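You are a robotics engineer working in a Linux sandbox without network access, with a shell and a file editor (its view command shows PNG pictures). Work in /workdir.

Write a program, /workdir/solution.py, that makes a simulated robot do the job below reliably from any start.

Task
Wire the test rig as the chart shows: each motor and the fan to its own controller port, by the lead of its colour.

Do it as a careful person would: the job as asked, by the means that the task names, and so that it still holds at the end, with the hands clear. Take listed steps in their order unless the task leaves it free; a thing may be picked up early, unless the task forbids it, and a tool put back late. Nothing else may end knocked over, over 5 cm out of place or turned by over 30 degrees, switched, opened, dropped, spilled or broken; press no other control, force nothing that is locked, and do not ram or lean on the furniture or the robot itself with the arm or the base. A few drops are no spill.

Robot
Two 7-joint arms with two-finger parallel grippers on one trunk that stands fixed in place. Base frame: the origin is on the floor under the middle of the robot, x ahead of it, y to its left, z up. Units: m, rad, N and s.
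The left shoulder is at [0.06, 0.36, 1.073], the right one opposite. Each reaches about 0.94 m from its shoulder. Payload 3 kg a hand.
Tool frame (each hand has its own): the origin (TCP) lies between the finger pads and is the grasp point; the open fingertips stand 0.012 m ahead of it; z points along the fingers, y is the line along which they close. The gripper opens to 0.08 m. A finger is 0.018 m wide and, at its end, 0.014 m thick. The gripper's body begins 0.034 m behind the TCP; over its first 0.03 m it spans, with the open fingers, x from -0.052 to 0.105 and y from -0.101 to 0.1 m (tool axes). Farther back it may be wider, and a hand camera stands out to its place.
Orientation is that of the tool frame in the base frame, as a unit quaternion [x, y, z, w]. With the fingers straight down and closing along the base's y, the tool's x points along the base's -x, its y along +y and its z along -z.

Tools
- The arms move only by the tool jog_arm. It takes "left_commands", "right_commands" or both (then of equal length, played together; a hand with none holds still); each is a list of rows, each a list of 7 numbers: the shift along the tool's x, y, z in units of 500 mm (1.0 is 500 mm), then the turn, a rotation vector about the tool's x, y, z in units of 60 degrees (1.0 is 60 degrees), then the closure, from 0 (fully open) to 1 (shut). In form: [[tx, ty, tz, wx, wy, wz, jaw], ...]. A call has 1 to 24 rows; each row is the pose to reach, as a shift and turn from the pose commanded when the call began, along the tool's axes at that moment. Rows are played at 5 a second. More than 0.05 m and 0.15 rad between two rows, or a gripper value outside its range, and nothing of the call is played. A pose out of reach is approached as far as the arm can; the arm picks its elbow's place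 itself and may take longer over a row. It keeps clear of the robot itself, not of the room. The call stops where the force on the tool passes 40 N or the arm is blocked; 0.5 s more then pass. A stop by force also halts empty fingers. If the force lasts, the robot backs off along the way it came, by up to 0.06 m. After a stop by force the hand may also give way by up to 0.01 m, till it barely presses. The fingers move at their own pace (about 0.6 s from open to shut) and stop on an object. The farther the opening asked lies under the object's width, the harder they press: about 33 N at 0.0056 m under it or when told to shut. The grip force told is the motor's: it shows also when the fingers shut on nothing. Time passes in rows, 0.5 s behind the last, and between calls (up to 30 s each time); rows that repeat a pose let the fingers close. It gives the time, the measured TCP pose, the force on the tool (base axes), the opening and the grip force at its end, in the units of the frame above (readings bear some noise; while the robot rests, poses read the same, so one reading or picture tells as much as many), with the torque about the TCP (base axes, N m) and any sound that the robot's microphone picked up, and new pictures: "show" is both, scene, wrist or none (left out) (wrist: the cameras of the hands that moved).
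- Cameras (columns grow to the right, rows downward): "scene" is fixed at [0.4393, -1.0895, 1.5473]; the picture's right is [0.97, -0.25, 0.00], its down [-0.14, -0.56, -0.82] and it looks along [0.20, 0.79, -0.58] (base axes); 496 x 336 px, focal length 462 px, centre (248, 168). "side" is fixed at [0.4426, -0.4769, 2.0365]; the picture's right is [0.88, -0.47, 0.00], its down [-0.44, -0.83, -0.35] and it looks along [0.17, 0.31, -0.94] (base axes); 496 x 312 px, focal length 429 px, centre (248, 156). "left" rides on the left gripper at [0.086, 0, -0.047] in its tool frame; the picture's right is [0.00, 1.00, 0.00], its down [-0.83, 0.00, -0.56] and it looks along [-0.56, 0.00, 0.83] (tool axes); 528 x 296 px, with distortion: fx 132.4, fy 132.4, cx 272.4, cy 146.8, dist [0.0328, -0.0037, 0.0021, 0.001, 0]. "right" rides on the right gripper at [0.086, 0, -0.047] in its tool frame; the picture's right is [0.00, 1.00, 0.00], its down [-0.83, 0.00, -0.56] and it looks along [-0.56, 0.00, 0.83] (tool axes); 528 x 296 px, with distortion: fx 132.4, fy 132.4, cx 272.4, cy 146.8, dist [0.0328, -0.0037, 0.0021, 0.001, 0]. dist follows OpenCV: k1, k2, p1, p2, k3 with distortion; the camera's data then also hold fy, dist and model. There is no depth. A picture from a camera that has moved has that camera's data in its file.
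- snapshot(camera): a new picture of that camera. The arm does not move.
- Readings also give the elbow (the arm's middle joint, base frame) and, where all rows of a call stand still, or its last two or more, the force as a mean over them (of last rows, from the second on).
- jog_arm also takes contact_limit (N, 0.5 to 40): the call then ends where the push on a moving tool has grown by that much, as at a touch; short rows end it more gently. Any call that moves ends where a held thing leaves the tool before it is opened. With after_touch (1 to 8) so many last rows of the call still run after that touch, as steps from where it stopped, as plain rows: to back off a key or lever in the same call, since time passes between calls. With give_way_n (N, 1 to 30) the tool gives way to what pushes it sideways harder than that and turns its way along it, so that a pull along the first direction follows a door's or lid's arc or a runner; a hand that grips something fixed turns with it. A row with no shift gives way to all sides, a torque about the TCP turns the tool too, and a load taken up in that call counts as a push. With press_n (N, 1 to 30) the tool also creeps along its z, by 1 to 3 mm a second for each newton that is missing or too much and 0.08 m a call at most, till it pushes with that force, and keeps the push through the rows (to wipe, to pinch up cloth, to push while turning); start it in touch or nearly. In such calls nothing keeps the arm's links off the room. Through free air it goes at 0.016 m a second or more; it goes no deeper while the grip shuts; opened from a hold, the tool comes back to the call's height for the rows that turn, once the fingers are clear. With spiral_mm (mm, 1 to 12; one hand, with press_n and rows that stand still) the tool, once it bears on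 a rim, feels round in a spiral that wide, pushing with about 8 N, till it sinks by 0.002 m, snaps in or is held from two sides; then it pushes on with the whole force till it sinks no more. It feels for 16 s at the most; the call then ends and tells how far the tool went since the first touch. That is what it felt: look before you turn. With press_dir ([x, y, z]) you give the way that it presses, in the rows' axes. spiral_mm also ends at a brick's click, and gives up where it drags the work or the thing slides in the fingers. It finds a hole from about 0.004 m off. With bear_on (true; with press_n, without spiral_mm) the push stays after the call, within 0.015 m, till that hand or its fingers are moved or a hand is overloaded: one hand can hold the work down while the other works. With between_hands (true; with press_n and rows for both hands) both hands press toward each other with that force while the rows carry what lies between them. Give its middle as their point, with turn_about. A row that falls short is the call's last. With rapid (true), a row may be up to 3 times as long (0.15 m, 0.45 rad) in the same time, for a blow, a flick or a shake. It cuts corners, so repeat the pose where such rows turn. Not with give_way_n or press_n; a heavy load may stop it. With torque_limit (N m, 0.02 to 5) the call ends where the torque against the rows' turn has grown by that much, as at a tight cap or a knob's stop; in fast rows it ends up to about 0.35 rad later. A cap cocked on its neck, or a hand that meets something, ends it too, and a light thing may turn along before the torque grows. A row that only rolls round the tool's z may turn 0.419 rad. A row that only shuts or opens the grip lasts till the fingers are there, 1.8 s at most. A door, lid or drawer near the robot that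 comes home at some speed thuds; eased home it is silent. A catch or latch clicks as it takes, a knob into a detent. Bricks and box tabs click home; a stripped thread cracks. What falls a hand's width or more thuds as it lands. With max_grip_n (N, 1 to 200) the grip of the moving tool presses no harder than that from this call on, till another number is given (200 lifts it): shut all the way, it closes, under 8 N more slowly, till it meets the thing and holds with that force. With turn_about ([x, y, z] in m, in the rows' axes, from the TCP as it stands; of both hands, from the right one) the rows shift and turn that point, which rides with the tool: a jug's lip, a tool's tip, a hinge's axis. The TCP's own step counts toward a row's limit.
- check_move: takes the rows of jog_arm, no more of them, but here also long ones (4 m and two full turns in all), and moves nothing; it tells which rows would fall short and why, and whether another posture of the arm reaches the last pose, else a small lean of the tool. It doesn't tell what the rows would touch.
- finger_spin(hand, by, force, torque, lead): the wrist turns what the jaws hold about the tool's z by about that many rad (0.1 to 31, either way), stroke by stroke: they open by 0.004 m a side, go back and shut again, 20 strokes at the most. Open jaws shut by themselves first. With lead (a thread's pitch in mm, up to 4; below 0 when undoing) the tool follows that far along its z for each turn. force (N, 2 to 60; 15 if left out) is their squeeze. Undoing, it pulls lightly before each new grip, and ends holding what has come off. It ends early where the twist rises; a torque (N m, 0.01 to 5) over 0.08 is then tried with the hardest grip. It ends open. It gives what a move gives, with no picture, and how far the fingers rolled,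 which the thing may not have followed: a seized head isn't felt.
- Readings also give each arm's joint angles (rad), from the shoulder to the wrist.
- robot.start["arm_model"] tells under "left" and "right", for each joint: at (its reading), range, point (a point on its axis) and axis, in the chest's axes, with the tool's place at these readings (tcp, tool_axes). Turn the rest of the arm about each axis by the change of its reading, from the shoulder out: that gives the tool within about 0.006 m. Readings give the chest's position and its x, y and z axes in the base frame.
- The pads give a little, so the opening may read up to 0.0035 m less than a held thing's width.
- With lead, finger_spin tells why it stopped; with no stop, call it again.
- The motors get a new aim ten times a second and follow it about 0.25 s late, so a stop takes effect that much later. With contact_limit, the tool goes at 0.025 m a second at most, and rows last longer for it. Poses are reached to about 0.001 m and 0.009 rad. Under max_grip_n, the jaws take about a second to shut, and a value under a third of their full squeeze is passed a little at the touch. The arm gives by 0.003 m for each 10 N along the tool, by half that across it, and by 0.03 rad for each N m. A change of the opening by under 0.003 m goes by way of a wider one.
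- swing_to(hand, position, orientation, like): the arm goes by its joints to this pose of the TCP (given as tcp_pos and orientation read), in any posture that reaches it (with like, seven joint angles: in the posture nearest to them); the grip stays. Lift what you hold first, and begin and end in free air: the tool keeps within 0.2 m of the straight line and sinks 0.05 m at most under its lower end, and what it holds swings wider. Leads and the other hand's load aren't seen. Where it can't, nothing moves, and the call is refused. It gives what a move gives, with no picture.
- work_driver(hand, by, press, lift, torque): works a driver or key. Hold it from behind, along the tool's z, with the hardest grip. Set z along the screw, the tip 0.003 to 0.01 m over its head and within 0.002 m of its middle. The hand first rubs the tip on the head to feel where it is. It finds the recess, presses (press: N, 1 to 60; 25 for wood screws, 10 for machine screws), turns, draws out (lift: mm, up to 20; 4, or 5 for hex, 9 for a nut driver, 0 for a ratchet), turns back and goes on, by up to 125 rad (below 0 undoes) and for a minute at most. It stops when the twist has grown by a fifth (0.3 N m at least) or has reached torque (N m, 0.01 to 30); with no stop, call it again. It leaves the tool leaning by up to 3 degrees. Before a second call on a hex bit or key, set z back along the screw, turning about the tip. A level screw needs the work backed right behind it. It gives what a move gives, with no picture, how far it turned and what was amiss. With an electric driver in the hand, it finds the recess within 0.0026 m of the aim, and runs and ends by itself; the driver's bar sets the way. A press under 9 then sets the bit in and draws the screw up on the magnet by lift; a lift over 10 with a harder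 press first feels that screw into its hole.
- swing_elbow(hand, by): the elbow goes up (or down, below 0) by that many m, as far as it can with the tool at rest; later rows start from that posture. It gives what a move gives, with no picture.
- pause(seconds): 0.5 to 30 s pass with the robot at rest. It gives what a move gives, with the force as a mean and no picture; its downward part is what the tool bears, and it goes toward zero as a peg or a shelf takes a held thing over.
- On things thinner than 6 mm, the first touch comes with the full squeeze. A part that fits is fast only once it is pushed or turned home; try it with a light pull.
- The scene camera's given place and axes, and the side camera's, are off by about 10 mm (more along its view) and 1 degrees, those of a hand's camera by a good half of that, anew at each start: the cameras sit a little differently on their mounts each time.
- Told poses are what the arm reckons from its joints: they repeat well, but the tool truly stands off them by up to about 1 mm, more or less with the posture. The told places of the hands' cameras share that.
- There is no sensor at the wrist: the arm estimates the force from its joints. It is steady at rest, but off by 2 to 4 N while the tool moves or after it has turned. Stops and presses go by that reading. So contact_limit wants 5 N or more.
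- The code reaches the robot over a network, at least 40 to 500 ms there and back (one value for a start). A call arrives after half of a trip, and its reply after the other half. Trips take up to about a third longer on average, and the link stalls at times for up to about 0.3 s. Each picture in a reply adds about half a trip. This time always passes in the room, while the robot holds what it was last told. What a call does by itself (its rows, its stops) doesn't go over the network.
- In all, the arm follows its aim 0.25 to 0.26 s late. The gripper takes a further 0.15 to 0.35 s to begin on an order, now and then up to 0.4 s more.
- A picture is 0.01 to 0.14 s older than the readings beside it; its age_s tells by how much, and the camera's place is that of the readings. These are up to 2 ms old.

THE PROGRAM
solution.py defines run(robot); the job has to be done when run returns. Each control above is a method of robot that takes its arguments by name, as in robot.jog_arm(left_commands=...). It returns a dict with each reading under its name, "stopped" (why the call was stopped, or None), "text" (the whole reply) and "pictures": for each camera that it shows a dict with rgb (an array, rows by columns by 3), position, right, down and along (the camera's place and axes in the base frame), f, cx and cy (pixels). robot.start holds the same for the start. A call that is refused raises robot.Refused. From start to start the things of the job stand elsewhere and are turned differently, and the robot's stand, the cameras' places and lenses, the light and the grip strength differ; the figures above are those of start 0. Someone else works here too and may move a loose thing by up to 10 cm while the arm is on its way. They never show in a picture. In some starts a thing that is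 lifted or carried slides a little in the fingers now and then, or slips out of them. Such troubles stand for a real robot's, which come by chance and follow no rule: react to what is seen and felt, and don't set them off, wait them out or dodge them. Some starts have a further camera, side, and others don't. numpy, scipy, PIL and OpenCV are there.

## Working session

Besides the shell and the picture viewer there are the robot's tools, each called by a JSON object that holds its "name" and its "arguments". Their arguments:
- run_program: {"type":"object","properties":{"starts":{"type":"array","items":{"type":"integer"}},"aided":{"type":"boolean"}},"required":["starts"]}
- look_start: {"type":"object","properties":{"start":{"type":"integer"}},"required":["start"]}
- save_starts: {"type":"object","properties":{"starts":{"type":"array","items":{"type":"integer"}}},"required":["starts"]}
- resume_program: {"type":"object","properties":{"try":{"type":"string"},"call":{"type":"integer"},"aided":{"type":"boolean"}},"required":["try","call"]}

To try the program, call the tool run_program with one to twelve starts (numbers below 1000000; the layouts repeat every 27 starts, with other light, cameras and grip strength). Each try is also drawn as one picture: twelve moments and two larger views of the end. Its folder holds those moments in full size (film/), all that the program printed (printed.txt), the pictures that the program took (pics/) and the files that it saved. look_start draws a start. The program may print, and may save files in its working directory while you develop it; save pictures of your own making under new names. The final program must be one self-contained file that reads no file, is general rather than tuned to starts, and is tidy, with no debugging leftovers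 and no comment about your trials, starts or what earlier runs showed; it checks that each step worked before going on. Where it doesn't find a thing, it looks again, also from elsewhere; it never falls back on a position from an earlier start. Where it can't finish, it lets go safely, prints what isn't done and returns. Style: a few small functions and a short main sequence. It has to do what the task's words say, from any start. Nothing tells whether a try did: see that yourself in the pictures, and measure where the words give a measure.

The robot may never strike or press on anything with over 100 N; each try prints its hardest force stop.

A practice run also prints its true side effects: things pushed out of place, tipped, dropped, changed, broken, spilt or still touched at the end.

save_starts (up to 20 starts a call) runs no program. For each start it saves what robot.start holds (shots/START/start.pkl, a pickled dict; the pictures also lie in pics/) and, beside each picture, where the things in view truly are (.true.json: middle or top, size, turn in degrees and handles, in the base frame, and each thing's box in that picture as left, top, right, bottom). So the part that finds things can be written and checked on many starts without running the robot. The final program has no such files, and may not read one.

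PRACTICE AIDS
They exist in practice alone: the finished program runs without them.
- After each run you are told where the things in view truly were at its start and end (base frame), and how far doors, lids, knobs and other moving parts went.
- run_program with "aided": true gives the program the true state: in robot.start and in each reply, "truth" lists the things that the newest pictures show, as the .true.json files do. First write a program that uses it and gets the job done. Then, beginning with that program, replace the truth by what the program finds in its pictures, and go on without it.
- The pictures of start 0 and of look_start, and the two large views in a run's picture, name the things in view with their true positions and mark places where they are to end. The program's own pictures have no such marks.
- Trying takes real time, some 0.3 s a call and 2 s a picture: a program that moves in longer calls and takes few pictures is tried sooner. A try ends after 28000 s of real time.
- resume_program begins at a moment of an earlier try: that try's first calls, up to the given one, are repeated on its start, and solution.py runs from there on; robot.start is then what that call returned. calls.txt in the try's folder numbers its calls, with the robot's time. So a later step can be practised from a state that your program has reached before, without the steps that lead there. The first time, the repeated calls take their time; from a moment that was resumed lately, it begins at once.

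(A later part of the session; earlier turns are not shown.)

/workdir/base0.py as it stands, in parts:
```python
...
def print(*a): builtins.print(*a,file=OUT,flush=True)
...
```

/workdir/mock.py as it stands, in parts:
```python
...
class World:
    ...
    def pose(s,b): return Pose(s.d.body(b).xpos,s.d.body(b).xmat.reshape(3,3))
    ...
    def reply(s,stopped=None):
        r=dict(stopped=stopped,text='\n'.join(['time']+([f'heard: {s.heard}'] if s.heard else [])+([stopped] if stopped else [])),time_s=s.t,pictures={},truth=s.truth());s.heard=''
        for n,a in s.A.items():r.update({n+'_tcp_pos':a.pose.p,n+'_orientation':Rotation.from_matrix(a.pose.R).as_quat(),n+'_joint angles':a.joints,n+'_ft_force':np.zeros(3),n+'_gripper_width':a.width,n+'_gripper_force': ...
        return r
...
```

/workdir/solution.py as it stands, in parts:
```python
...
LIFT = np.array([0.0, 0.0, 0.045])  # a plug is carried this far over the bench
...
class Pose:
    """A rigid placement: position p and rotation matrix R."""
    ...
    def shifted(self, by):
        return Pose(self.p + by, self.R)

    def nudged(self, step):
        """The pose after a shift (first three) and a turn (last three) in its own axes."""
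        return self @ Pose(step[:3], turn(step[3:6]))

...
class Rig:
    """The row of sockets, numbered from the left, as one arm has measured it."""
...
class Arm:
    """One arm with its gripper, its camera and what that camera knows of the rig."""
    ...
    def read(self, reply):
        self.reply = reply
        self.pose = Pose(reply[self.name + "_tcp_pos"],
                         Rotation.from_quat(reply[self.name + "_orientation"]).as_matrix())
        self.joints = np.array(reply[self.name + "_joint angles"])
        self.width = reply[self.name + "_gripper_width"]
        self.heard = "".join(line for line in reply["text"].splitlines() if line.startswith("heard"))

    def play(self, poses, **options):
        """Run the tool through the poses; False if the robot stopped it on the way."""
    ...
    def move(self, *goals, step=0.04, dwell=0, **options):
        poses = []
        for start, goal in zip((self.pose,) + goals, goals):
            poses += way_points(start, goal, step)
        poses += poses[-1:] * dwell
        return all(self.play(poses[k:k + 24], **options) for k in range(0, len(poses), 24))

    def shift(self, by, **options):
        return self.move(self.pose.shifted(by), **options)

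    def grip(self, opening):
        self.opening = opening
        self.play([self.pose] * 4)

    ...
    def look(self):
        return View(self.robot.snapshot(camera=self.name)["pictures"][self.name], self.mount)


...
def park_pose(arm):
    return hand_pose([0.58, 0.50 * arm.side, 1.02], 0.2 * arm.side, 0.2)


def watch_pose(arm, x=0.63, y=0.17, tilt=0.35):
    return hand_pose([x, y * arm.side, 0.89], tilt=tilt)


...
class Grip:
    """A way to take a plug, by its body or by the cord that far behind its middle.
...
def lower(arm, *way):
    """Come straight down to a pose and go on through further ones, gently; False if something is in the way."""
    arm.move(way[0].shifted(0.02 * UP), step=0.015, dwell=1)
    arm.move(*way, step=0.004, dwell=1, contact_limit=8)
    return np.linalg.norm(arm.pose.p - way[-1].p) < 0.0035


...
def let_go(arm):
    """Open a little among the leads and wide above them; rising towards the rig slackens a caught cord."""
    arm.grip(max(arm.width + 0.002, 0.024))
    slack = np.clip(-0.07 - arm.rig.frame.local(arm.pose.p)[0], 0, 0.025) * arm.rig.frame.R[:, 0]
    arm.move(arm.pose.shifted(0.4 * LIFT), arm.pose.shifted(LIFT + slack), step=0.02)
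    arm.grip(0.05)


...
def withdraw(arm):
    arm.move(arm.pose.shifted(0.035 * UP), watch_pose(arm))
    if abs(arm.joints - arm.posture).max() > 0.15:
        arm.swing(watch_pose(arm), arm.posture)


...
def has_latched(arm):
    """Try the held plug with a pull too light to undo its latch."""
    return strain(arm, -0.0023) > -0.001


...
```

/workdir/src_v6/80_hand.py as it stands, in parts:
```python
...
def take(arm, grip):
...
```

View /workdir/runs/020_start159/film.png

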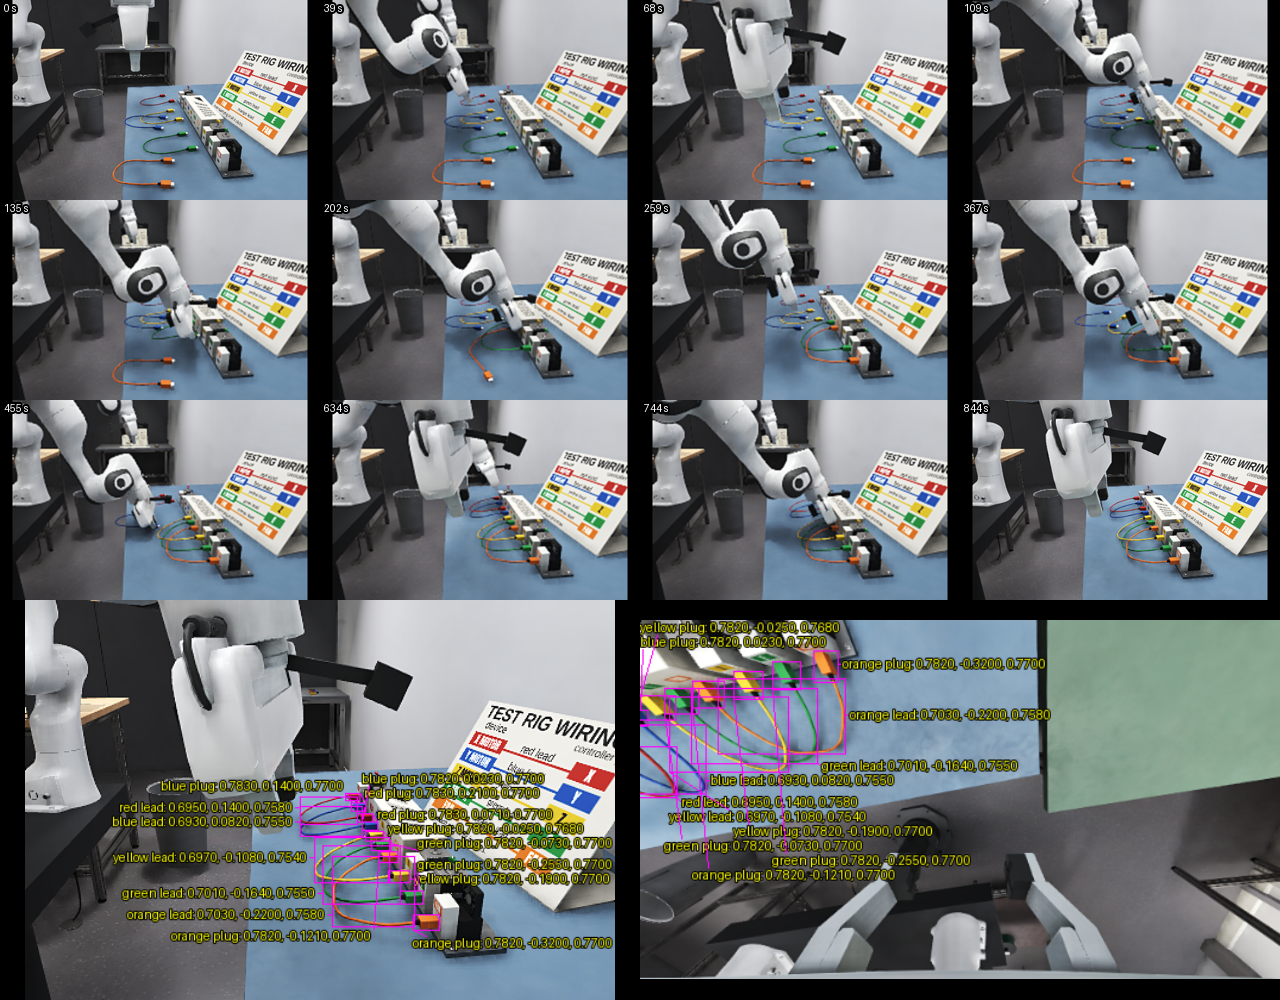

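```bash
cd /workdir && cp solution.py final_v6.py && cat dbg.py && cat exp3.py && cat mk.sh && ls src && ls runs/020_start159/pics | wc -l && ls runs/020_start159/pics | tr '\n' ' '
```

```text
import pickle, sys, time, traceback
import numpy as np
np.set_printoptions(precision=4,suppress=True,linewidth=250)
OUT=open('out.txt','w');LOG=[];DBG={}
def note(*a): print(f"[{len(LOG)-1}]",*a,file=OUT,flush=True)
class Spy:
    def __init__(s,r): s.r=r;s.start=r.start;s.Refused=r.Refused;LOG.append(dict(r.start,call='start',args={}))
    def __getattr__(s,n):
        def f(**k):
            d=getattr(s.r,n)(**k);LOG.append(dict(d,call=n,args=k))
            x=[l for l in d['text'].split('\n') if not l.startswith(('left_','right_','chest','time','taken','left joints','right joints','stops so'))]
            if x: note('   >>',' | '.join(x)[:420])
            return d
        return f
def tell(c): note('      true',c,[(t['centre'],t.get('yaw',0)+90,t.get('tilt')) for t in LOG[-1].get('truth',[]) if t['name']==c+' plug'])
def spied(main):
    def run(robot):
        t=time.time()
        try: main(Spy(robot))
        except BaseException: note(traceback.format_exc()); raise
        finally: note('wall',time.time()-t,'cpu',time.process_time());pickle.dump(LOG,open('log.pkl','wb'));pickle.dump(DBG,open('dbg.pkl','wb'))
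    return run
np.set_printoptions(precision=3,suppress=True,linewidth=250,legacy='1.25')
def u(x): return np.round(np.r_[x[:3]*1e3,np.degrees(x[3:])],1)
def show(P,short=0): return '%.3f %.3f %d'%(*P.p[:2],np.degrees(P.yaw)) if short else '(%.4f %.4f %.4f yaw %.1f up %.1f)'%(*P.p,np.degrees(P.yaw),np.degrees(P.R[2,0]))
def tpose(t): return Pose(t['centre'],turn(np.radians(t.get('yaw',0)+90)*UP)@turn([0,np.radians(90-t.get('tilt',90)),0]))
def truths(c,back=1): return [tpose(t) for d in LOG[-back:] for t in d.get('truth',[]) if t['name']==c+' plug']
def err(c,P,back=1):
    T=truths(c,back)
    return u(min(T,key=lambda T:np.linalg.norm(T.p-P.p)).step_to(P)) if T else np.zeros(6)
def audit(errands):
    for e in errands:
        x=err(e.colour,e.plug,3)
        if abs(x[:3]).max()>6 or abs(x[5])>15: note('   BADFIND',e.colour,show(e.plug,1),x)
def boot(robot,arms):
    if robot.start['time_s']<1: return False
    B=pickle.load(open('/workdir/boot.pkl','rb'));DBG['boot']=B
    for a in arms:
        m,p,R,cols,along=B['cal'][a.name][:5];a.mount=m;a.rig=Rig(Pose(p,R),list(zip(cols,along)));a.posture=a.joints
    return True
def keep(job):
    DBG['cal']={a.name:(a.mount,a.rig.frame.p,a.rig.frame.R,a.rig.colours,a.rig.along) for a in job.arms}
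    if 'boot' in DBG: job.tries=Counter(DBG['boot']['tries'])

@spied
def run(robot):
    arms = [Arm(robot, "left"), Arm(robot, "right")]
    boot(robot, arms); a = arms[1]
    def st(t): a.look(); note(t, a.pose.p, a.force, a.width)
    st('begin')
    a.shift(0.02*UP); st('up20')
    a.shift(0.025*UP); st('up45')
    a.shift([0.02,0,0]); st('fwd')
    a.grip(0.05); st('open')
    a.shift([0.02,0,0.02]); st('fwd up')
    a.shift([0.0,0,0.03],contact_limit=6); st('up')
    a.grip(0.01); st('shut')
#!/bin/bash
cd /workdir; cat dbg.py src/*.py > solution.py; python -m py_compile solution.py
00_head.py
10_view.py
20_rig.py
30_plug.py
40_arm.py
50_survey.py
60_find.py
70_plan.py
75_grip.py
80_hand.py
90_job.py
192
000_left.json 000_left.png 000_right.json 000_right.png 000_scene.json 000_scene.png 000_side.json 000_side.png 007_left.json 007_left.png 010_left.json 010_left.png 012_left.json 012_left.png 015_left.json 015_left.png 017_left.json 017_left.png 019_left.json 019_left.png 022_left.json 022_left.png 024_left.json 024_left.png 026_left.json 026_left.png 031_right.json 031_right.png 033_right.json 033_right.png 035_right.json 035_right.png 038_right.json 038_right.png 040_right.json 040_right.png 042_right.json 042_right.png 045_right.json 045_right.png 047_right.json 047_right.png 049_right.json 049_right.png 054_left.json 054_left.png 056_right.json 056_right.png 060_right.json 060_right.png 062_right.json 062_right.png 064_right.json 064_right.png 074_right.json 074_right.png 086_left.json 086_left.png 088_right.json 088_right.png 093_right.json 093_right.png 095_right.json 095_right.png 097_right.json 097_right.png 106_right.json 106_right.png 119_left.json 119_left.png 121_right.json 121_right.png 125_right.json 125_right.png 127_right.json 127_right.png 129_right.json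 129_right.png 138_right.json 138_right.png 149_left.json 149_left.png 151_right.json 151_right.png 155_right.json 155_right.png 157_right.json 157_right.png 159_right.json 159_right.png 167_right.json 167_right.png 178_left.json 178_left.png 181_right.json 181_right.png 184_right.json 184_right.png 186_right.json 186_right.png 188_right.json 188_right.png 204_left.json 204_left.png 206_right.json 206_right.png 209_left.json 209_left.png 212_left.json 212_left.png 214_left.json 214_left.png 230_left.json 230_left.png 232_right.json 232_right.png 236_right.json 236_right.png 238_right.json 238_right.png 240_right.json 240_right.png 248_right.json 248_right.png 259_left.json 259_left.png 261_right.json 261_right.png 264_left.json 264_left.png 266_left.json 266_left.png 268_left.json 268_left.png 276_left.json 276_left.png 287_left.json 287_left.png 289_right.json 289_right.png 292_right.json 292_right.png 294_right.json 294_right.png 296_right.json 296_right.png 304_right.json 304_right.png 315_left.json 315_left.png 317_right.json 317_right.png 320_left.json 320_left.png 322_left.json 322_left.png 324_left.json 324_left.png 332_left.json 332_left.png 342_left.json 342_left.png 344_right.json 344_right.png 348_left.json 348_left.png 350_left.json 350_left.png 352_left.json 352_left.png 359_left.json 359_left.png 370_left.json 370_left.png 372_right.json 372_right.png 375_left.json 375_left.png 377_left.json 377_left.png 379_left.json 379_left.png 387_left.json 387_left.png 398_left.json 398_left.png 400_right.json 400_right.png 538_left.json 538_left.png 540_right.json 540_right.png 
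```

```bash
cd /workdir && for s in 115 122; do echo == $s; tail -60 runs/019_start$s/printed.txt | cut -c1-220; done
```

```text
== 115
== 122
```

```bash
cd /workdir && cat > exp4.py <<'EOF'

@spied
def run(robot):
    arms = [Arm(robot, "left"), Arm(robot, "right")]
    for a in arms:
        a.move(watch_pose(a)); a.look()
    T = {(t['name'], round(t['centre'][1], 2)): t for d in LOG[-4:] for t in d.get('truth', []) if t['name'].endswith('plug')}
    T = sorted(T.values(), key=lambda t: -t['centre'][1])
    for t in T: print({k: v for k, v in t.items() if k not in ('box', 'size')})
    rig = Rig(Pose([0.795, 0, 0.770]), [(t['name'].split()[0], t['centre'][1]) for t in T])
    k = int(np.argmin([t['centre'][2] for t in T])); c = rig.colours[k]
    for a in arms: a.rig = rig; a.posture = a.joints
    a = max(arms, key=lambda a: a.side * rig.seats[k].p[1])
    for o in set(arms) - {a}: o.move(park_pose(o))
    def st(s):
        h = a.heard; a.look()
        print(s, np.round(a.pose.p, 4).tolist(), a.reply[a.name + '_ft_force'], a.width, h,
              [(t['centre'], t.get('yaw'), t.get('tilt')) for t in LOG[-1].get('truth', []) if t['name'] == c + ' plug'])
    seat = rig.seats[k].nudged([-0.002, 0, 0, 0, 0, 0])
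    take(a, Grip(seat, seat)); st('gripped')
    for n in range(5):
        a.shift([-0.001, 0, 0], step=0.003, dwell=2); st('pull')
EOF
cat dbg.py src/*.py exp4.py > solution.py && python -m py_compile solution.py; tail -3 runs/019_start115/calls.txt runs/019_start122/calls.txt 2>/dev/null || (tail -n 2 runs/019_start115/calls.txt; tail -n 2 runs/019_start122/calls.txt); grep -n "def strain" -A12 src/80_hand.py
```

```text
503 867.5 s jog_arm
504 870.2 s jog_arm
543 934.7 s jog_arm
544 937.2 s jog_arm
87:def strain(arm, by):
88-    """Load the held plug along its socket, 3 N for each millimetre, and ease off; returns how far it went."""
89-    before, ahead = arm.pose.p, arm.rig.frame.R[:, 0]
90-    arm.shift(by * ahead, step=0.003, dwell=2)
91-    went = (arm.pose.p - before) @ ahead
92-    note('   tug' if by < 0 else '   pressed', abs(went) * 1e3, arm.force)
93-    arm.shift((max(went, 0) - by) * ahead)
94-    return went
95-
96-
97-def has_latched(arm):
98-    """Try the held plug with a pull too light to undo its latch."""
99-    return strain(arm, -0.0023) > -0.001
```

{"name": "resume_program", "arguments": {"try": "020_start159", "call": 491, "aided": true}}

```text
start 159: the program ran to its end; ended at 869 s after 20 calls; force stops 0; side effects: lead z a is still touched; picture: runs/021_start159/film.png
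truly, at the start (base frame, m): red lead middle [0.66, 0.254, 0.743]; red plug middle [0.728, 0.332, 0.746], turned -70.0 degrees; red plug middle [0.763, 0.238, 0.746], turned -70.0 degrees; blue lead middle [0.588, 0.022, 0.744]; blue plug middle [0.691, 0.041, 0.747], turned -108.0 degrees; blue plug middle [0.659, -0.056, 0.746], turned -109.0 degrees; yellow lead middle [0.654, 0.044, 0.743]; yellow plug middle [0.735, 0.109, 0.746], turned -80.0 degrees; yellow plug middle [0.752, 0.011, 0.746], turned -80.0 degrees; green lead middle [0.653, -0.174, 0.743]; green plug middle [0.739, -0.115, 0.746], turned -84.0 degrees; green plug middle [0.75, -0.214, 0.746], turned -84.0 degrees; orange lead middle [0.563, -0.301, 0.743]; orange plug middle [0.662, -0.27, 0.746], turned -102.0 degrees; orange plug middle [0.642, -0.368, 0.746], turned -102.0 degrees
truly, at the end (base frame, m): red lead middle [0.695, 0.14, 0.758]; red plug middle [0.783, 0.21, 0.77], turned -90.0 degrees; red plug middle [0.783, 0.071, 0.77], turned -90.0 degrees; blue lead middle [0.693, 0.082, 0.755]; blue plug middle [0.783, 0.14, 0.77], turned -90.0 degrees; blue plug middle [0.782, 0.023, 0.77], turned -90.0 degrees; yellow lead middle [0.697, -0.108, 0.754]; yellow plug middle [0.78, -0.025, 0.768], turned -91.0 degrees; yellow plug middle [0.782, -0.19, 0.77], turned -90.0 degrees; green lead middle [0.701, -0.164, 0.755]; green plug middle [0.782, -0.073, 0.77], turned -90.0 degrees; green plug middle [0.782, -0.255, 0.77], turned -90.0 degrees; orange lead middle [0.703, -0.22, 0.757]; orange plug middle [0.782, -0.121, 0.77], turned -89.0 degrees; orange plug middle [0.782, -0.32, 0.77], turned -90.0 degrees; wiring chart middle [1.059, -0.059, 0.873], turned -81.0 degrees
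{'name': 'red plug', 'centre': [0.783, 0.21, 0.77], 'yaw': -90.0, 'tilt': 89, 'foot_top_z': [0.763, 0.777]}
{'name': 'blue plug', 'centre': [0.783, 0.14, 0.77], 'yaw': -90.0, 'tilt': 90, 'foot_top_z': [0.763, 0.777]}
{'name': 'red plug', 'centre': [0.783, 0.071, 0.77], 'yaw': -90.0, 'tilt': 90, 'foot_top_z': [0.763, 0.777]}
{'name': 'blue plug', 'centre': [0.782, 0.023, 0.77], 'yaw': -90.0, 'tilt': 90, 'foot_top_z': [0.763, 0.777]}
{'name': 'yellow plug', 'centre': [0.782, -0.025, 0.768], 'yaw': -89.0, 'tilt': 95, 'foot_top_z': [0.76, 0.777]}
{'name': 'green plug', 'centre': [0.782, -0.073, 0.77], 'yaw': -90.0, 'tilt': 91, 'foot_top_z': [0.763, 0.777]}
{'name': 'orange plug', 'centre': [0.782, -0.121, 0.77], 'yaw': -89.0, 'tilt': 90, 'foot_top_z': [0.763, 0.777]}
{'name': 'yellow plug', 'centre': [0.782, -0.19, 0.77], 'yaw': -90.0, 'tilt': 91, 'foot_top_z': [0.763, 0.777]}
{'name': 'green plug', 'centre': [0.782, -0.255, 0.77], 'yaw': -90.0, 'tilt': 90, 'foot_top_z': [0.763, 0.777]}
{'name': 'orange plug', 'centre': [0.782, -0.32, 0.77], 'yaw': -90.0, 'tilt': 89, 'foot_top_z': [0.763, 0.777]}
gripped [0.7768, -0.0243, 0.7826] [-1.5, -0.2, -0.2] 0.0151  [([0.782, -0.025, 0.768], -91.0, 95), ([0.782, -0.19, 0.77], -90.0, 91)]
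pull [0.7768, -0.0243, 0.7826] [2.4, 0.4, 0.0] 0.0151  [([0.782, -0.025, 0.768], -91.0, 95), ([0.782, -0.19, 0.77], -90.0, 91)]
pull [0.7768, -0.0243, 0.7826] [5.1, 0.4, 0.2] 0.0151  [([0.782, -0.025, 0.768], -91.0, 95), ([0.782, -0.19, 0.77], -90.0, 91)]
pull [0.7763, -0.0244, 0.7824] [7.4, 1.8, 0.3] 0.0151  [([0.781, -0.025, 0.768], -91.0, 95), ([0.782, -0.19, 0.77], -90.0, 91)]
pull [0.7762, -0.0244, 0.7824] [7.9, 0.8, 0.4] 0.0151  [([0.781, -0.025, 0.768], -91.0, 95), ([0.782, -0.19, 0.77], -90.0, 91)]
pull [0.7747, -0.0247, 0.7822] [9.2, 0.8, 0.0] 0.0151  [([0.78, -0.025, 0.768], -91.0, 95), ([0.782, -0.19, 0.77], -90.0, 91)]
```

```bash
cd /workdir && python - <<'EOF'
s=open('exp4.py').read()
s=s[:s.index("    seat = rig.seats[k]")]
s+='''    seat = rig.seats[k].nudged([-0.002, 0, 0, 0, 0, 0])
    place = seat.shifted([-0.026, 0, -0.004])
    g = Grip(seat, place, 0.026)
    a.opening = g.opening; a.move(g.hand.shifted(LIFT)); lower(a, g.hand); a.grip(0); st('cord gripped')
    for n in range(4):
        a.shift([0.0003, 0, 0.002], step=0.003, dwell=2); st('lift')
    a.grip(0.02); st('open'); let_go(a); withdraw(a); st('away')
    k = 7
    seat = rig.seats[k].nudged([-0.002, 0, 0, 0, 0, 0])
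    take(a, Grip(seat, seat)); st('gripped')
    for n in range(5):
        a.shift([-0.001, 0, 0], step=0.003, dwell=2); st('pull')
    a.shift([0.002, 0, 0], step=0.003, dwell=2); st('back')
    let_go(a); st('free'); withdraw(a); st('away')
'''
open('exp5.py','w').write(s)
EOF
cat dbg.py src/*.py exp5.py > solution.py && python -m py_compile solution.py; grep -n snapshot runs/020_start159/calls.txt | tail -n 8
```

```text
331:331 588.6 s snapshot
333:333 590.3 s snapshot
335:335 591.8 s snapshot
342:342 607.3 s snapshot
353:353 625.1 s snapshot
355:355 628.6 s snapshot
487:487 837.3 s snapshot
489:489 838.4 s snapshot
```

{"name": "resume_program", "arguments": {"try": "020_start159", "call": 491, "aided": true}}

```text
start 159: the program ran to its end; ended at 900 s after 48 calls; force stops 0; side effects: none; picture: runs/022_start159/film.png
truly, at the start (base frame, m): red lead middle [0.66, 0.254, 0.743]; red plug middle [0.728, 0.332, 0.746], turned -70.0 degrees; red plug middle [0.763, 0.238, 0.746], turned -70.0 degrees; blue lead middle [0.588, 0.022, 0.744]; blue plug middle [0.691, 0.041, 0.747], turned -108.0 degrees; blue plug middle [0.659, -0.056, 0.746], turned -109.0 degrees; yellow lead middle [0.654, 0.044, 0.743]; yellow plug middle [0.735, 0.109, 0.746], turned -80.0 degrees; yellow plug middle [0.752, 0.011, 0.746], turned -80.0 degrees; green lead middle [0.653, -0.174, 0.743]; green plug middle [0.739, -0.115, 0.746], turned -84.0 degrees; green plug middle [0.75, -0.214, 0.746], turned -84.0 degrees; orange lead middle [0.563, -0.301, 0.743]; orange plug middle [0.662, -0.27, 0.746], turned -102.0 degrees; orange plug middle [0.642, -0.368, 0.746], turned -102.0 degrees
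truly, at the end (base frame, m): red lead middle [0.695, 0.14, 0.758]; red plug middle [0.783, 0.21, 0.77], turned -90.0 degrees; red plug middle [0.783, 0.071, 0.77], turned -90.0 degrees; blue lead middle [0.693, 0.082, 0.755]; blue plug middle [0.783, 0.14, 0.77], turned -90.0 degrees; blue plug middle [0.782, 0.023, 0.77], turned -90.0 degrees; yellow lead middle [0.696, -0.107, 0.759]; yellow plug middle [0.782, -0.025, 0.771], turned -90.0 degrees; yellow plug middle [0.781, -0.19, 0.77], turned -90.0 degrees; green lead middle [0.701, -0.164, 0.755]; green plug middle [0.782, -0.073, 0.77], turned -90.0 degrees; green plug middle [0.782, -0.255, 0.77], turned -90.0 degrees; orange lead middle [0.703, -0.22, 0.758]; orange plug middle [0.782, -0.121, 0.77], turned -89.0 degrees; orange plug middle [0.782, -0.32, 0.77], turned -90.0 degrees; wiring chart middle [1.059, -0.059, 0.873], turned -81.0 degrees
 'centre': [0.782, -0.121, 0.77], 'yaw': -89.0, 'tilt': 90, 'foot_top_z': [0.763, 0.777]}
{'name': 'yellow plug', 'centre': [0.782, -0.19, 0.77], 'yaw': -90.0, 'tilt': 91, 'foot_top_z': [0.763, 0.777]}
{'name': 'green plug', 'centre': [0.782, -0.255, 0.77], 'yaw': -90.0, 'tilt': 90, 'foot_top_z': [0.763, 0.777]}
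{'name': 'orange plug', 'centre': [0.782, -0.32, 0.77], 'yaw': -90.0, 'tilt': 89, 'foot_top_z': [0.763, 0.777]}
cord gripped [0.7504, -0.0251, 0.7767] [-1.6, 0.4, -0.2] 0.0027  [([0.782, -0.025, 0.768], -89.0, 96), ([0.782, -0.19, 0.77], -90.0, 91)]
lift [0.7505, -0.025, 0.7785] [-1.3, 0.0, -1.3] 0.0027  [([0.782, -0.025, 0.769], -89.0, 93), ([0.782, -0.19, 0.77], -90.0, 91)]
lift [0.7508, -0.0249, 0.7806] [-3.0, 0.5, -0.6] 0.0027  [([0.782, -0.025, 0.77], -89.0, 90), ([0.782, -0.19, 0.77], -90.0, 91)]
lift [0.751, -0.0249, 0.7827] [-1.9, -0.1, -0.4] 0.0027  [([0.782, -0.025, 0.771], -89.0, 87), ([0.782, -0.19, 0.77], -90.0, 91)]
lift [0.7514, -0.025, 0.7842] [-4.5, 0.4, -1.8] 0.0027  [([0.782, -0.025, 0.771], -89.0, 85), ([0.782, -0.19, 0.77], -90.0, 91)]
open [0.7517, -0.0252, 0.7846] [-0.4, -0.2, -0.3] 0.0197  [([0.782, -0.025, 0.771], -89.0, 86), ([0.782, -0.19, 0.77], -90.0, 91)]
away [0.6304, -0.1701, 0.8903] [-1.4, 0.2, 0.5] 0.0497  [([0.782, -0.025, 0.771], -89.0, 86), ([0.782, -0.19, 0.77], -90.0, 91)]
gripped [0.7767, -0.1896, 0.7829] [0.4, -0.3, 0.8] 0.0151  [([0.782, -0.025, 0.771], -90.0, 86), ([0.782, -0.19, 0.77], -90.0, 91)]
pull [0.7767, -0.1896, 0.7829] [2.5, 0.0, 0.6] 0.0151  [([0.782, -0.025, 0.771], -90.0, 86), ([0.782, -0.19, 0.77], -90.0, 91)]
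pull [0.7767, -0.1896, 0.7828] [5.7, 0.6, 0.6] 0.0151  [([0.782, -0.025, 0.771], -90.0, 86), ([0.782, -0.19, 0.77], -90.0, 91)]
pull [0.7764, -0.1896, 0.7828] [8.7, 0.4, 0.7] 0.0151  [([0.782, -0.025, 0.771], -90.0, 86), ([0.782, -0.19, 0.77], -90.0, 91)]
pull [0.7753, -0.1897, 0.7829] [8.9, 0.0, 0.1] 0.0151  [([0.782, -0.025, 0.771], -90.0, 86), ([0.781, -0.19, 0.77], -90.0, 91)]
pull [0.7751, -0.1897, 0.7829] [9.5, 0.1, 0.2] 0.0151  [([0.782, -0.025, 0.771], -90.0, 86), ([0.781, -0.19, 0.77], -90.0, 91)]
back [0.7751, -0.1897, 0.7829] [4.1, -0.3, 0.6] 0.0151  [([0.782, -0.025, 0.771], -90.0, 86), ([0.781, -0.19, 0.77], -90.0, 91)]
free [0.7738, -0.1899, 0.8275] [0.0, 0.3, -0.1] 0.0502  [([0.782, -0.025, 0.771], -90.0, 86), ([0.781, -0.19, 0.77], -90.0, 91)]
away [0.6303, -0.1705, 0.8901] [1.3, 0.4, -0.9] 0.0502  [([0.782, -0.025, 0.771], -90.0, 86), ([0.781, -0.19, 0.77], -90.0, 91)]
```

```bash
cd /workdir && python - <<'EOF'
s=open('exp4.py').read()
s=s[:s.index("    k = int(np.argmin")]
s=s.replace("    for t in T: print({k: v for k, v in t.items() if k not in ('box', 'size')})\n","    print([(t['centre'][0],t['tilt']) for t in T])\n")
open('exp6.py','w').write(s)
EOF
cat dbg.py src/*.py exp6.py > solution.py && python -m py_compile solution.py; sed -n 355,440p runs/020_start159/calls.txt | tr '\n' ';'; for s in 115 122; do echo; echo == $s; tail -n 45 runs/019_start$s/out.txt | cut -c1-200; done
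```

```text
355 628.6 s snapshot;356 632.0 s jog_arm;357 634.0 s jog_arm;358 635.3 s jog_arm;359 637.6 s jog_arm;360 639.2 s jog_arm;361 640.9 s jog_arm;362 641.8 s jog_arm;363 643.0 s jog_arm;364 643.9 s jog_arm;365 645.7 s jog_arm;366 647.0 s jog_arm;367 648.8 s jog_arm;368 650.7 s jog_arm;369 652.3 s jog_arm;370 654.1 s jog_arm;371 655.4 s jog_arm;372 657.7 s jog_arm;373 659.5 s jog_arm;374 661.2 s jog_arm;375 662.1 s jog_arm;376 663.3 s jog_arm;377 664.2 s jog_arm;378 666.0 s jog_arm;379 667.3 s jog_arm;380 669.2 s jog_arm;381 670.9 s jog_arm;382 671.7 s jog_arm;383 673.6 s jog_arm;384 674.9 s jog_arm;385 677.1 s jog_arm;386 679.0 s jog_arm;387 680.6 s jog_arm;388 681.5 s jog_arm;389 682.8 s jog_arm;390 683.6 s jog_arm;391 685.3 s jog_arm;392 686.5 s jog_arm;393 688.2 s jog_arm;394 690.8 s jog_arm;395 691.6 s jog_arm;396 694.4 s jog_arm;397 696.5 s jog_arm;398 698.7 s jog_arm;399 700.5 s jog_arm;400 702.2 s jog_arm;401 703.1 s jog_arm;402 704.3 s jog_arm;403 705.2 s jog_arm;404 707.1 s jog_arm;405 708.3 s jog_arm;406 710.2 s jog_arm;407 712.2 s jog_arm;408 714.7 s jog_arm;409 718.5 s jog_arm;410 719.7 s jog_arm;411 722.2 s jog_arm;412 724.0 s jog_arm;413 725.7 s jog_arm;414 726.5 s jog_arm;415 727.8 s jog_arm;416 728.6 s jog_arm;417 730.5 s jog_arm;418 731.7 s jog_arm;419 733.6 s jog_arm;420 735.6 s jog_arm;421 736.5 s jog_arm;422 738.5 s jog_arm;423 739.8 s jog_arm;424 742.2 s jog_arm;425 744.3 s jog_arm;426 745.9 s jog_arm;427 746.8 s jog_arm;428 748.0 s jog_arm;429 748.9 s jog_arm;430 750.5 s jog_arm;431 751.8 s jog_arm;432 753.6 s jog_arm;433 755.5 s jog_arm;434 756.3 s jog_arm;435 758.2 s jog_arm;436 759.5 s jog_arm;437 761.9 s jog_arm;438 763.8 s jog_arm;439 765.4 s jog_arm;440 766.3 s jog_arm;
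== 115
[406] CHECK right blue 3 t 695.5 []
[410]    down [0.036 0.264 0.608] [-1.3  0.1 -2.9]
[411]    width 0.015 28.1
[412]    pressed 0.3999654316460229 [-20.4  -2.6   2.8]
[414]    tug 0.09996544954588073 [ 4.6  4.4 -2. ]
[418]       true blue []
[420] CHECK right yellow 4 t 740.0 []
[424]    down [ 0.552 -0.03   0.008] [-1.6 -0.1 -1.3]
[425]    width 0.0153 27.7
[426]    pressed 0.19996544357915041 [-20.6  -3.5   2.5]
[428]    tug 0.0999999940333807 [ 5.1  1.  -2.6]
[432]       true yellow []
[433] CHECK right green 5 t 760.0 []
[437]    down [-0.631 -0.121  0.308] [1.6 0.8 1.8]
[438]    width 0.0153 27.8
[439]    pressed 0.39993088715830083 [-22.3  -2.2   7.2]
[441]    tug 0.19996544357915041 [6.9 1.2 0.6]
[445]       true green []
[446] CHECK right orange 6 t 779.4 []
[450]    down [-0.115  0.094  0.308] [ 1.7  1.9 -2.6]
[451]    width 0.0153 28.2
[452]    pressed 0.29996543761253114 [-18.3  -0.2   1.1]
[454]    tug 0.1999999880667614 [ 7.3  3.3 -3.5]
[458]       true orange []
[459] CHECK right yellow 7 t 798.9 []
[463]    down [-0.291  0.133 -0.492] [ 0.4 -0.7  0.9]
[464]    width 0.0153 27.8
[465]    pressed 0.39989634267068985 [-21.5  -3.    5.2]
[467]    tug 0.0 [ 4.3 -1.3  0.6]
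[471]       true yellow []
[472] CHECK right green 8 t 818.9 []
[476]    down [0.131 0.486 0.608] [ 0.3 -0.2 -1.3]
[477]    width 0.015 28.0
[478]    pressed 1.2001726508388455 [-17.7  -1.5   6. ]
[480]    tug 0.2999999821001421 [ 5.6 -0.8 -0.8]
[484]       true green []
[485] CHECK right orange 9 t 839.7 []
[489]    down [-0.046  0.955 -0.092] [0.3 1.9 1.1]
[490]    width 0.0153 28.2
[491]    pressed 0.2999999821001421 [-22.1  -0.7   5.7]
[493]    tug 0.0999999940333807 [ 4.6 -0.6  0.9]
[497]       true orange []
[502] LOOK filled [0, 1, 2, 3, 4, 5, 6, 7, 8, 9] []
[502] END 12
[504] wall 1067.6703255176544 cpu 46.536250016

== 122
[447] CHECK left blue 3 t 779.5 []
[451]    down [-0.087 -0.56   0.161] [ 0.2 -2.5  0.2]
[452]    width 0.015 31.6
[453]    pressed 0.20018388737853984 [-22.    4.8   5.7]
[455]    tug 0.10018405707632692 [ 5.7 -2.5  0.8]
[459]       true blue []
[460] CHECK right yellow 4 t 780.4 []
[464]    down [ 0.172 -0.045  0.253] [ 3.1 -0.1  0.8]
[465]    width 0.0152 32.3
[466]    pressed 0.29999740737334746 [-20.1  -7.3   6. ]
[468]    tug 0.09999999996638304 [ 8.2 -1.7  0. ]
[472]       true yellow []
[473] CHECK right green 5 t 823.8 []
[477]    down [ 0.673 -0.684  0.053] [0.3 0.  1.7]
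[478]    width 0.0152 32.3
[479]    pressed 0.20000518498459144 [-20.5  -3.8   5.6]
[481]    tug 0.09999740744047035 [6.7 2.1 1.5]
[485]       true green []
[486] CHECK right orange 6 t 846.3 []
[490]    down [ 0.275  0.385 -0.747] [-1.  -2.3  0.5]
[491]    width 0.0152 31.6
[492]    pressed 0.39999999986564316 [-23.1  -6.5   3.9]
[494]    tug 0.09999999996649406 [ 4.4 -2.2 -1.4]
[498]       true orange []
[499] CHECK right yellow 7 t 866.1 []
[503]    down [-0.324 -0.744 -0.547] [ 1.5  0.7 -1. ]
[504]    width 0.0152 32.2
[505]    pressed 0.09999740744047035 [-19.2  -3.4   2.7]
[507]    tug 0.09999999996638304 [ 8.2 -1.1 -1.5]
[511]       true yellow []
[512] CHECK right green 8 t 886.1 []
[516]    down [0.778 0.238 0.553] [ 2.7  1.4 -1.7]
[517]    width 0.015 31.9
[518]    pressed 0.39999999986553214 [-14.7  -0.7   3.5]
[520]    tug 0.19999999993276607 [10.1  1.4 -2.1]
[524]       true green []
[525] CHECK right orange 9 t 906.0 []
[529]    down [ 0.18  -0.379 -0.047] [-0.9 -0.9  2.2]
[530]    width 0.0152 31.7
[531]    pressed 0.39999999986553214 [-21.   -3.4   7.6]
[533]    tug 0.19999999993276607 [ 3.8 -2.   2.2]
[537]       true orange []
[542] LOOK filled [0, 1, 2, 3, 4, 5, 6, 7, 8, 9] []
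[542] END 14
[544] wall 1160.1950447559357 cpu 54.948288344
```

{"name": "resume_program", "arguments": {"try": "020_start159", "call": 355, "aided": true}}

```text
start 159: the program ran to its end; ended at 632 s after 4 calls; force stops 0; side effects: none; picture: runs/023_start159/film.png
truly, at the start (base frame, m): red lead middle [0.66, 0.254, 0.743]; red plug middle [0.728, 0.332, 0.746], turned -70.0 degrees; red plug middle [0.763, 0.238, 0.746], turned -70.0 degrees; blue lead middle [0.588, 0.022, 0.744]; blue plug middle [0.691, 0.041, 0.747], turned -108.0 degrees; blue plug middle [0.659, -0.056, 0.746], turned -109.0 degrees; yellow lead middle [0.654, 0.044, 0.743]; yellow plug middle [0.735, 0.109, 0.746], turned -80.0 degrees; yellow plug middle [0.752, 0.011, 0.746], turned -80.0 degrees; green lead middle [0.653, -0.174, 0.743]; green plug middle [0.739, -0.115, 0.746], turned -84.0 degrees; green plug middle [0.75, -0.214, 0.746], turned -84.0 degrees; orange lead middle [0.563, -0.301, 0.743]; orange plug middle [0.662, -0.27, 0.746], turned -102.0 degrees; orange plug middle [0.642, -0.368, 0.746], turned -102.0 degrees
truly, at the end (base frame, m): red lead middle [0.695, 0.14, 0.759]; red plug middle [0.782, 0.21, 0.771], turned -90.0 degrees; red plug middle [0.782, 0.071, 0.77], turned -90.0 degrees; blue lead middle [0.693, 0.081, 0.756]; blue plug middle [0.782, 0.14, 0.77], turned -90.0 degrees; blue plug middle [0.782, 0.023, 0.77], turned -90.0 degrees; yellow lead middle [0.697, -0.108, 0.754]; yellow plug middle [0.781, -0.025, 0.768], turned -90.0 degrees; yellow plug middle [0.782, -0.19, 0.77], turned -90.0 degrees; green lead middle [0.701, -0.164, 0.756]; green plug middle [0.782, -0.073, 0.77], turned -89.0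 degrees; green plug middle [0.782, -0.255, 0.77], turned -90.0 degrees; orange lead middle [0.703, -0.22, 0.759]; orange plug middle [0.782, -0.121, 0.771], turned -89.0 degrees; orange plug middle [0.782, -0.32, 0.77], turned -90.0 degrees; wiring chart middle [1.059, -0.059, 0.873], turned -81.0 degrees
[(0.782, 88), (0.782, 88), (0.782, 89), (0.782, 89), (0.781, 98), (0.782, 89), (0.782, 88), (0.782, 89), (0.782, 88), (0.782, 88)]
```

```bash
cd /workdir && python - <<'EOF'
s=open('exp4.py').read()
s=s[:s.index("    seat = rig.seats[k]")]
s=s.replace("    for t in T: print({k: v for k, v in t.items() if k not in ('box', 'size')})\n","")
s=s.replace("if t['name'] == c + ' plug'])","if t['name'] == c + ' plug' and abs(t['centre'][1]-rig.along[k])<0.02], a.reply[a.name+'_gripper_force'])")
open('exp_head.py','w').write(s)
s+='''    seat = rig.seats[k].nudged([-0.004, 0, 0, 0, 0, 0])
    a.play([a.pose], max_grip_n=10)
    take(a, Grip(seat, seat)); st('gripped')
    for n in range(5):
        a.shift([0.002, 0, 0], step=0.003, dwell=2); st('push')
    a.shift([-0.004, 0, 0], step=0.003, dwell=2); st('back')
    let_go(a); st('free')
'''
open('exp7.py','w').write(s)
EOF
cat dbg.py src/*.py exp7.py > solution.py && python -m py_compile solution.py
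```

```text
(no output)
```

{"name": "resume_program", "arguments": {"try": "020_start159", "call": 355, "aided": true}}

```text
start 159: the program ran to its end; ended at 657 s after 27 calls; force stops 0; side effects: none; picture: runs/024_start159/film.png
truly, at the start (base frame, m): red lead middle [0.66, 0.254, 0.743]; red plug middle [0.728, 0.332, 0.746], turned -70.0 degrees; red plug middle [0.763, 0.238, 0.746], turned -70.0 degrees; blue lead middle [0.588, 0.022, 0.744]; blue plug middle [0.691, 0.041, 0.747], turned -108.0 degrees; blue plug middle [0.659, -0.056, 0.746], turned -109.0 degrees; yellow lead middle [0.654, 0.044, 0.743]; yellow plug middle [0.735, 0.109, 0.746], turned -80.0 degrees; yellow plug middle [0.752, 0.011, 0.746], turned -80.0 degrees; green lead middle [0.653, -0.174, 0.743]; green plug middle [0.739, -0.115, 0.746], turned -84.0 degrees; green plug middle [0.75, -0.214, 0.746], turned -84.0 degrees; orange lead middle [0.563, -0.301, 0.743]; orange plug middle [0.662, -0.27, 0.746], turned -102.0 degrees; orange plug middle [0.642, -0.368, 0.746], turned -102.0 degrees
truly, at the end (base frame, m): red lead middle [0.695, 0.14, 0.759]; red plug middle [0.782, 0.21, 0.771], turned -90.0 degrees; red plug middle [0.782, 0.071, 0.77], turned -90.0 degrees; blue lead middle [0.693, 0.081, 0.756]; blue plug middle [0.782, 0.14, 0.77], turned -90.0 degrees; blue plug middle [0.782, 0.023, 0.77], turned -90.0 degrees; yellow lead middle [0.697, -0.108, 0.755]; yellow plug middle [0.782, -0.025, 0.768], turned -90.0 degrees; yellow plug middle [0.782, -0.19, 0.77], turned -91.0 degrees; green lead middle [0.701, -0.164, 0.756]; green plug middle [0.782, -0.073, 0.77], turned -89.0 degrees; green plug middle [0.782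, -0.255, 0.77], turned -90.0 degrees; orange lead middle [0.703, -0.22, 0.759]; orange plug middle [0.782, -0.121, 0.771], turned -89.0 degrees; orange plug middle [0.782, -0.32, 0.77], turned -90.0 degrees; wiring chart middle [1.059, -0.059, 0.873], turned -81.0 degrees
gripped [0.7746, -0.0245, 0.7831] [0.4, -0.1, 0.1] 0.0154  [([0.781, -0.025, 0.768], -91.0, 98)] 9.0
push [0.7747, -0.0245, 0.7832] [-5.9, -0.3, 1.2] 0.0154  [([0.781, -0.025, 0.768], -91.0, 98)] 9.7
push [0.7754, -0.0246, 0.7827] [-9.6, -0.9, 2.9] 0.0154  [([0.782, -0.025, 0.768], -90.0, 98)] 9.1
push [0.7773, -0.0246, 0.7826] [-8.7, -1.5, 3.0] 0.0154  [([0.782, -0.025, 0.768], -90.0, 98)] 9.9
push [0.779, -0.0246, 0.7824] [-10.0, -4.4, 2.9] 0.0154  [([0.782, -0.025, 0.768], -90.0, 97)] 9.5
push [0.7798, -0.0244, 0.7826] [-11.7, -4.8, 3.2] 0.0154  [([0.782, -0.025, 0.768], -90.0, 96)] 9.6
back [0.7798, -0.0245, 0.7825] [-1.5, -1.7, 1.0] 0.0154  [([0.782, -0.025, 0.768], -90.0, 97)] 9.2
free [0.7801, -0.024, 0.8278] [0.6, -1.1, -0.7] 0.0505  [([0.782, -0.025, 0.768], -90.0, 96)] 0.2
```

```bash
cd /workdir && python - <<'EOF'
s=open('exp_head.py').read()
s+='''    seat = rig.seats[k].nudged([-0.002, 0, 0, 0, 0, 0])
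    def square():
        take(a, Grip(seat, seat)); st('gripped')
        for rise in (0.0035, 0):
            before, push = a.pose.p, np.array([0.007, 0, rise])
            a.shift(push, step=0.003, dwell=2); st('push')
            a.shift(a.pose.p - before - push); st('ease')
        print(has_latched(a)); let_go(a); st('free')
    square()
    take(a, Grip(seat, seat)); a.shift([-0.001, 0, 0.006], step=0.002, dwell=2); st('tipped up'); let_go(a); st('free')
    square()
'''
open('exp8.py','w').write(s)
EOF
cat dbg.py src/*.py exp8.py > solution.py && python -m py_compile solution.py
```

```text
(no output)
```

{"name": "resume_program", "arguments": {"try": "020_start159", "call": 355, "aided": true}}

```text
start 159: the program ran to its end; ended at 690 s after 53 calls; force stops 0; side effects: none; picture: runs/025_start159/film.png
truly, at the start (base frame, m): red lead middle [0.66, 0.254, 0.743]; red plug middle [0.728, 0.332, 0.746], turned -70.0 degrees; red plug middle [0.763, 0.238, 0.746], turned -70.0 degrees; blue lead middle [0.588, 0.022, 0.744]; blue plug middle [0.691, 0.041, 0.747], turned -108.0 degrees; blue plug middle [0.659, -0.056, 0.746], turned -109.0 degrees; yellow lead middle [0.654, 0.044, 0.743]; yellow plug middle [0.735, 0.109, 0.746], turned -80.0 degrees; yellow plug middle [0.752, 0.011, 0.746], turned -80.0 degrees; green lead middle [0.653, -0.174, 0.743]; green plug middle [0.739, -0.115, 0.746], turned -84.0 degrees; green plug middle [0.75, -0.214, 0.746], turned -84.0 degrees; orange lead middle [0.563, -0.301, 0.743]; orange plug middle [0.662, -0.27, 0.746], turned -102.0 degrees; orange plug middle [0.642, -0.368, 0.746], turned -102.0 degrees
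truly, at the end (base frame, m): red lead middle [0.695, 0.14, 0.759]; red plug middle [0.782, 0.21, 0.771], turned -90.0 degrees; red plug middle [0.782, 0.071, 0.77], turned -90.0 degrees; blue lead middle [0.693, 0.081, 0.756]; blue plug middle [0.782, 0.14, 0.77], turned -90.0 degrees; blue plug middle [0.782, 0.023, 0.77], turned -90.0 degrees; yellow lead middle [0.697, -0.107, 0.758]; yellow plug middle [0.782, -0.025, 0.77], turned -90.0 degrees; yellow plug middle [0.782, -0.19, 0.77], turned -91.0 degrees; green lead middle [0.701, -0.164, 0.756]; green plug middle [0.782, -0.073, 0.77], turned -89.0 degrees; green plug middle [0.782, -0.255, 0.77], turned -90.0 degrees; orange lead middle [0.703, -0.22, 0.759]; orange plug middle [0.782, -0.121, 0.771], turned -89.0 degrees; orange plug middle [0.782, -0.32, 0.77], turned -90.0 degrees; wiring chart middle [1.059, -0.059, 0.873], turned -81.0 degrees
gripped [0.7756, -0.025, 0.7827] [-0.9, 0.1, 1.9] 0.0149  [([0.782, -0.026, 0.768], -89.0, 98)] 26.2
push [0.7766, -0.0245, 0.7828] [-16.6, -4.4, 1.1] 0.0149  [([0.782, -0.025, 0.768], -90.0, 97)] 25.8
ease [0.7765, -0.0246, 0.7825] [-3.1, -0.1, 0.6] 0.0149  [([0.782, -0.025, 0.768], -90.0, 97)] 26.1
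push [0.7769, -0.0243, 0.7828] [-21.3, -5.4, 5.9] 0.0149  [([0.782, -0.025, 0.768], -90.0, 97)] 25.7
ease [0.7767, -0.0245, 0.7826] [-2.2, -0.2, 0.6] 0.0149  [([0.782, -0.025, 0.768], -90.0, 97)] 25.9
True
free [0.7775, -0.0243, 0.8274] [0.1, 0.1, 0.3] 0.0497  [([0.782, -0.025, 0.768], -90.0, 96)] 0.2
tipped up [0.7765, -0.0249, 0.7853] [4.3, 3.2, -7.2] 0.0149  [([0.782, -0.025, 0.77], -90.0, 90)] 25.7
free [0.7749, -0.0249, 0.8343] [-0.5, 0.2, -0.9] 0.05  [([0.782, -0.025, 0.77], -90.0, 90)] 0.1
gripped [0.7766, -0.0243, 0.7835] [0.2, 0.4, -0.9] 0.0151  [([0.782, -0.025, 0.77], -91.0, 91)] 25.9
push [0.7774, -0.0243, 0.7838] [-14.9, -1.0, -1.8] 0.0151  [([0.782, -0.025, 0.77], -90.0, 90)] 26.1
ease [0.7772, -0.0244, 0.7835] [-0.4, 1.1, -0.9] 0.0151  [([0.782, -0.025, 0.77], -90.0, 91)] 25.9
push [0.7775, -0.0243, 0.7837] [-22.2, -4.4, 3.7] 0.0151  [([0.783, -0.025, 0.77], -90.0, 90)] 26.1
ease [0.7773, -0.0244, 0.7835] [-1.2, -0.5, -1.6] 0.0151  [([0.783, -0.025, 0.77], -90.0, 91)] 25.5
True
free [0.777, -0.0245, 0.8285] [-0.2, -0.1, -0.7] 0.0502  [([0.782, -0.025, 0.77], -90.0, 91)] 0.0
```

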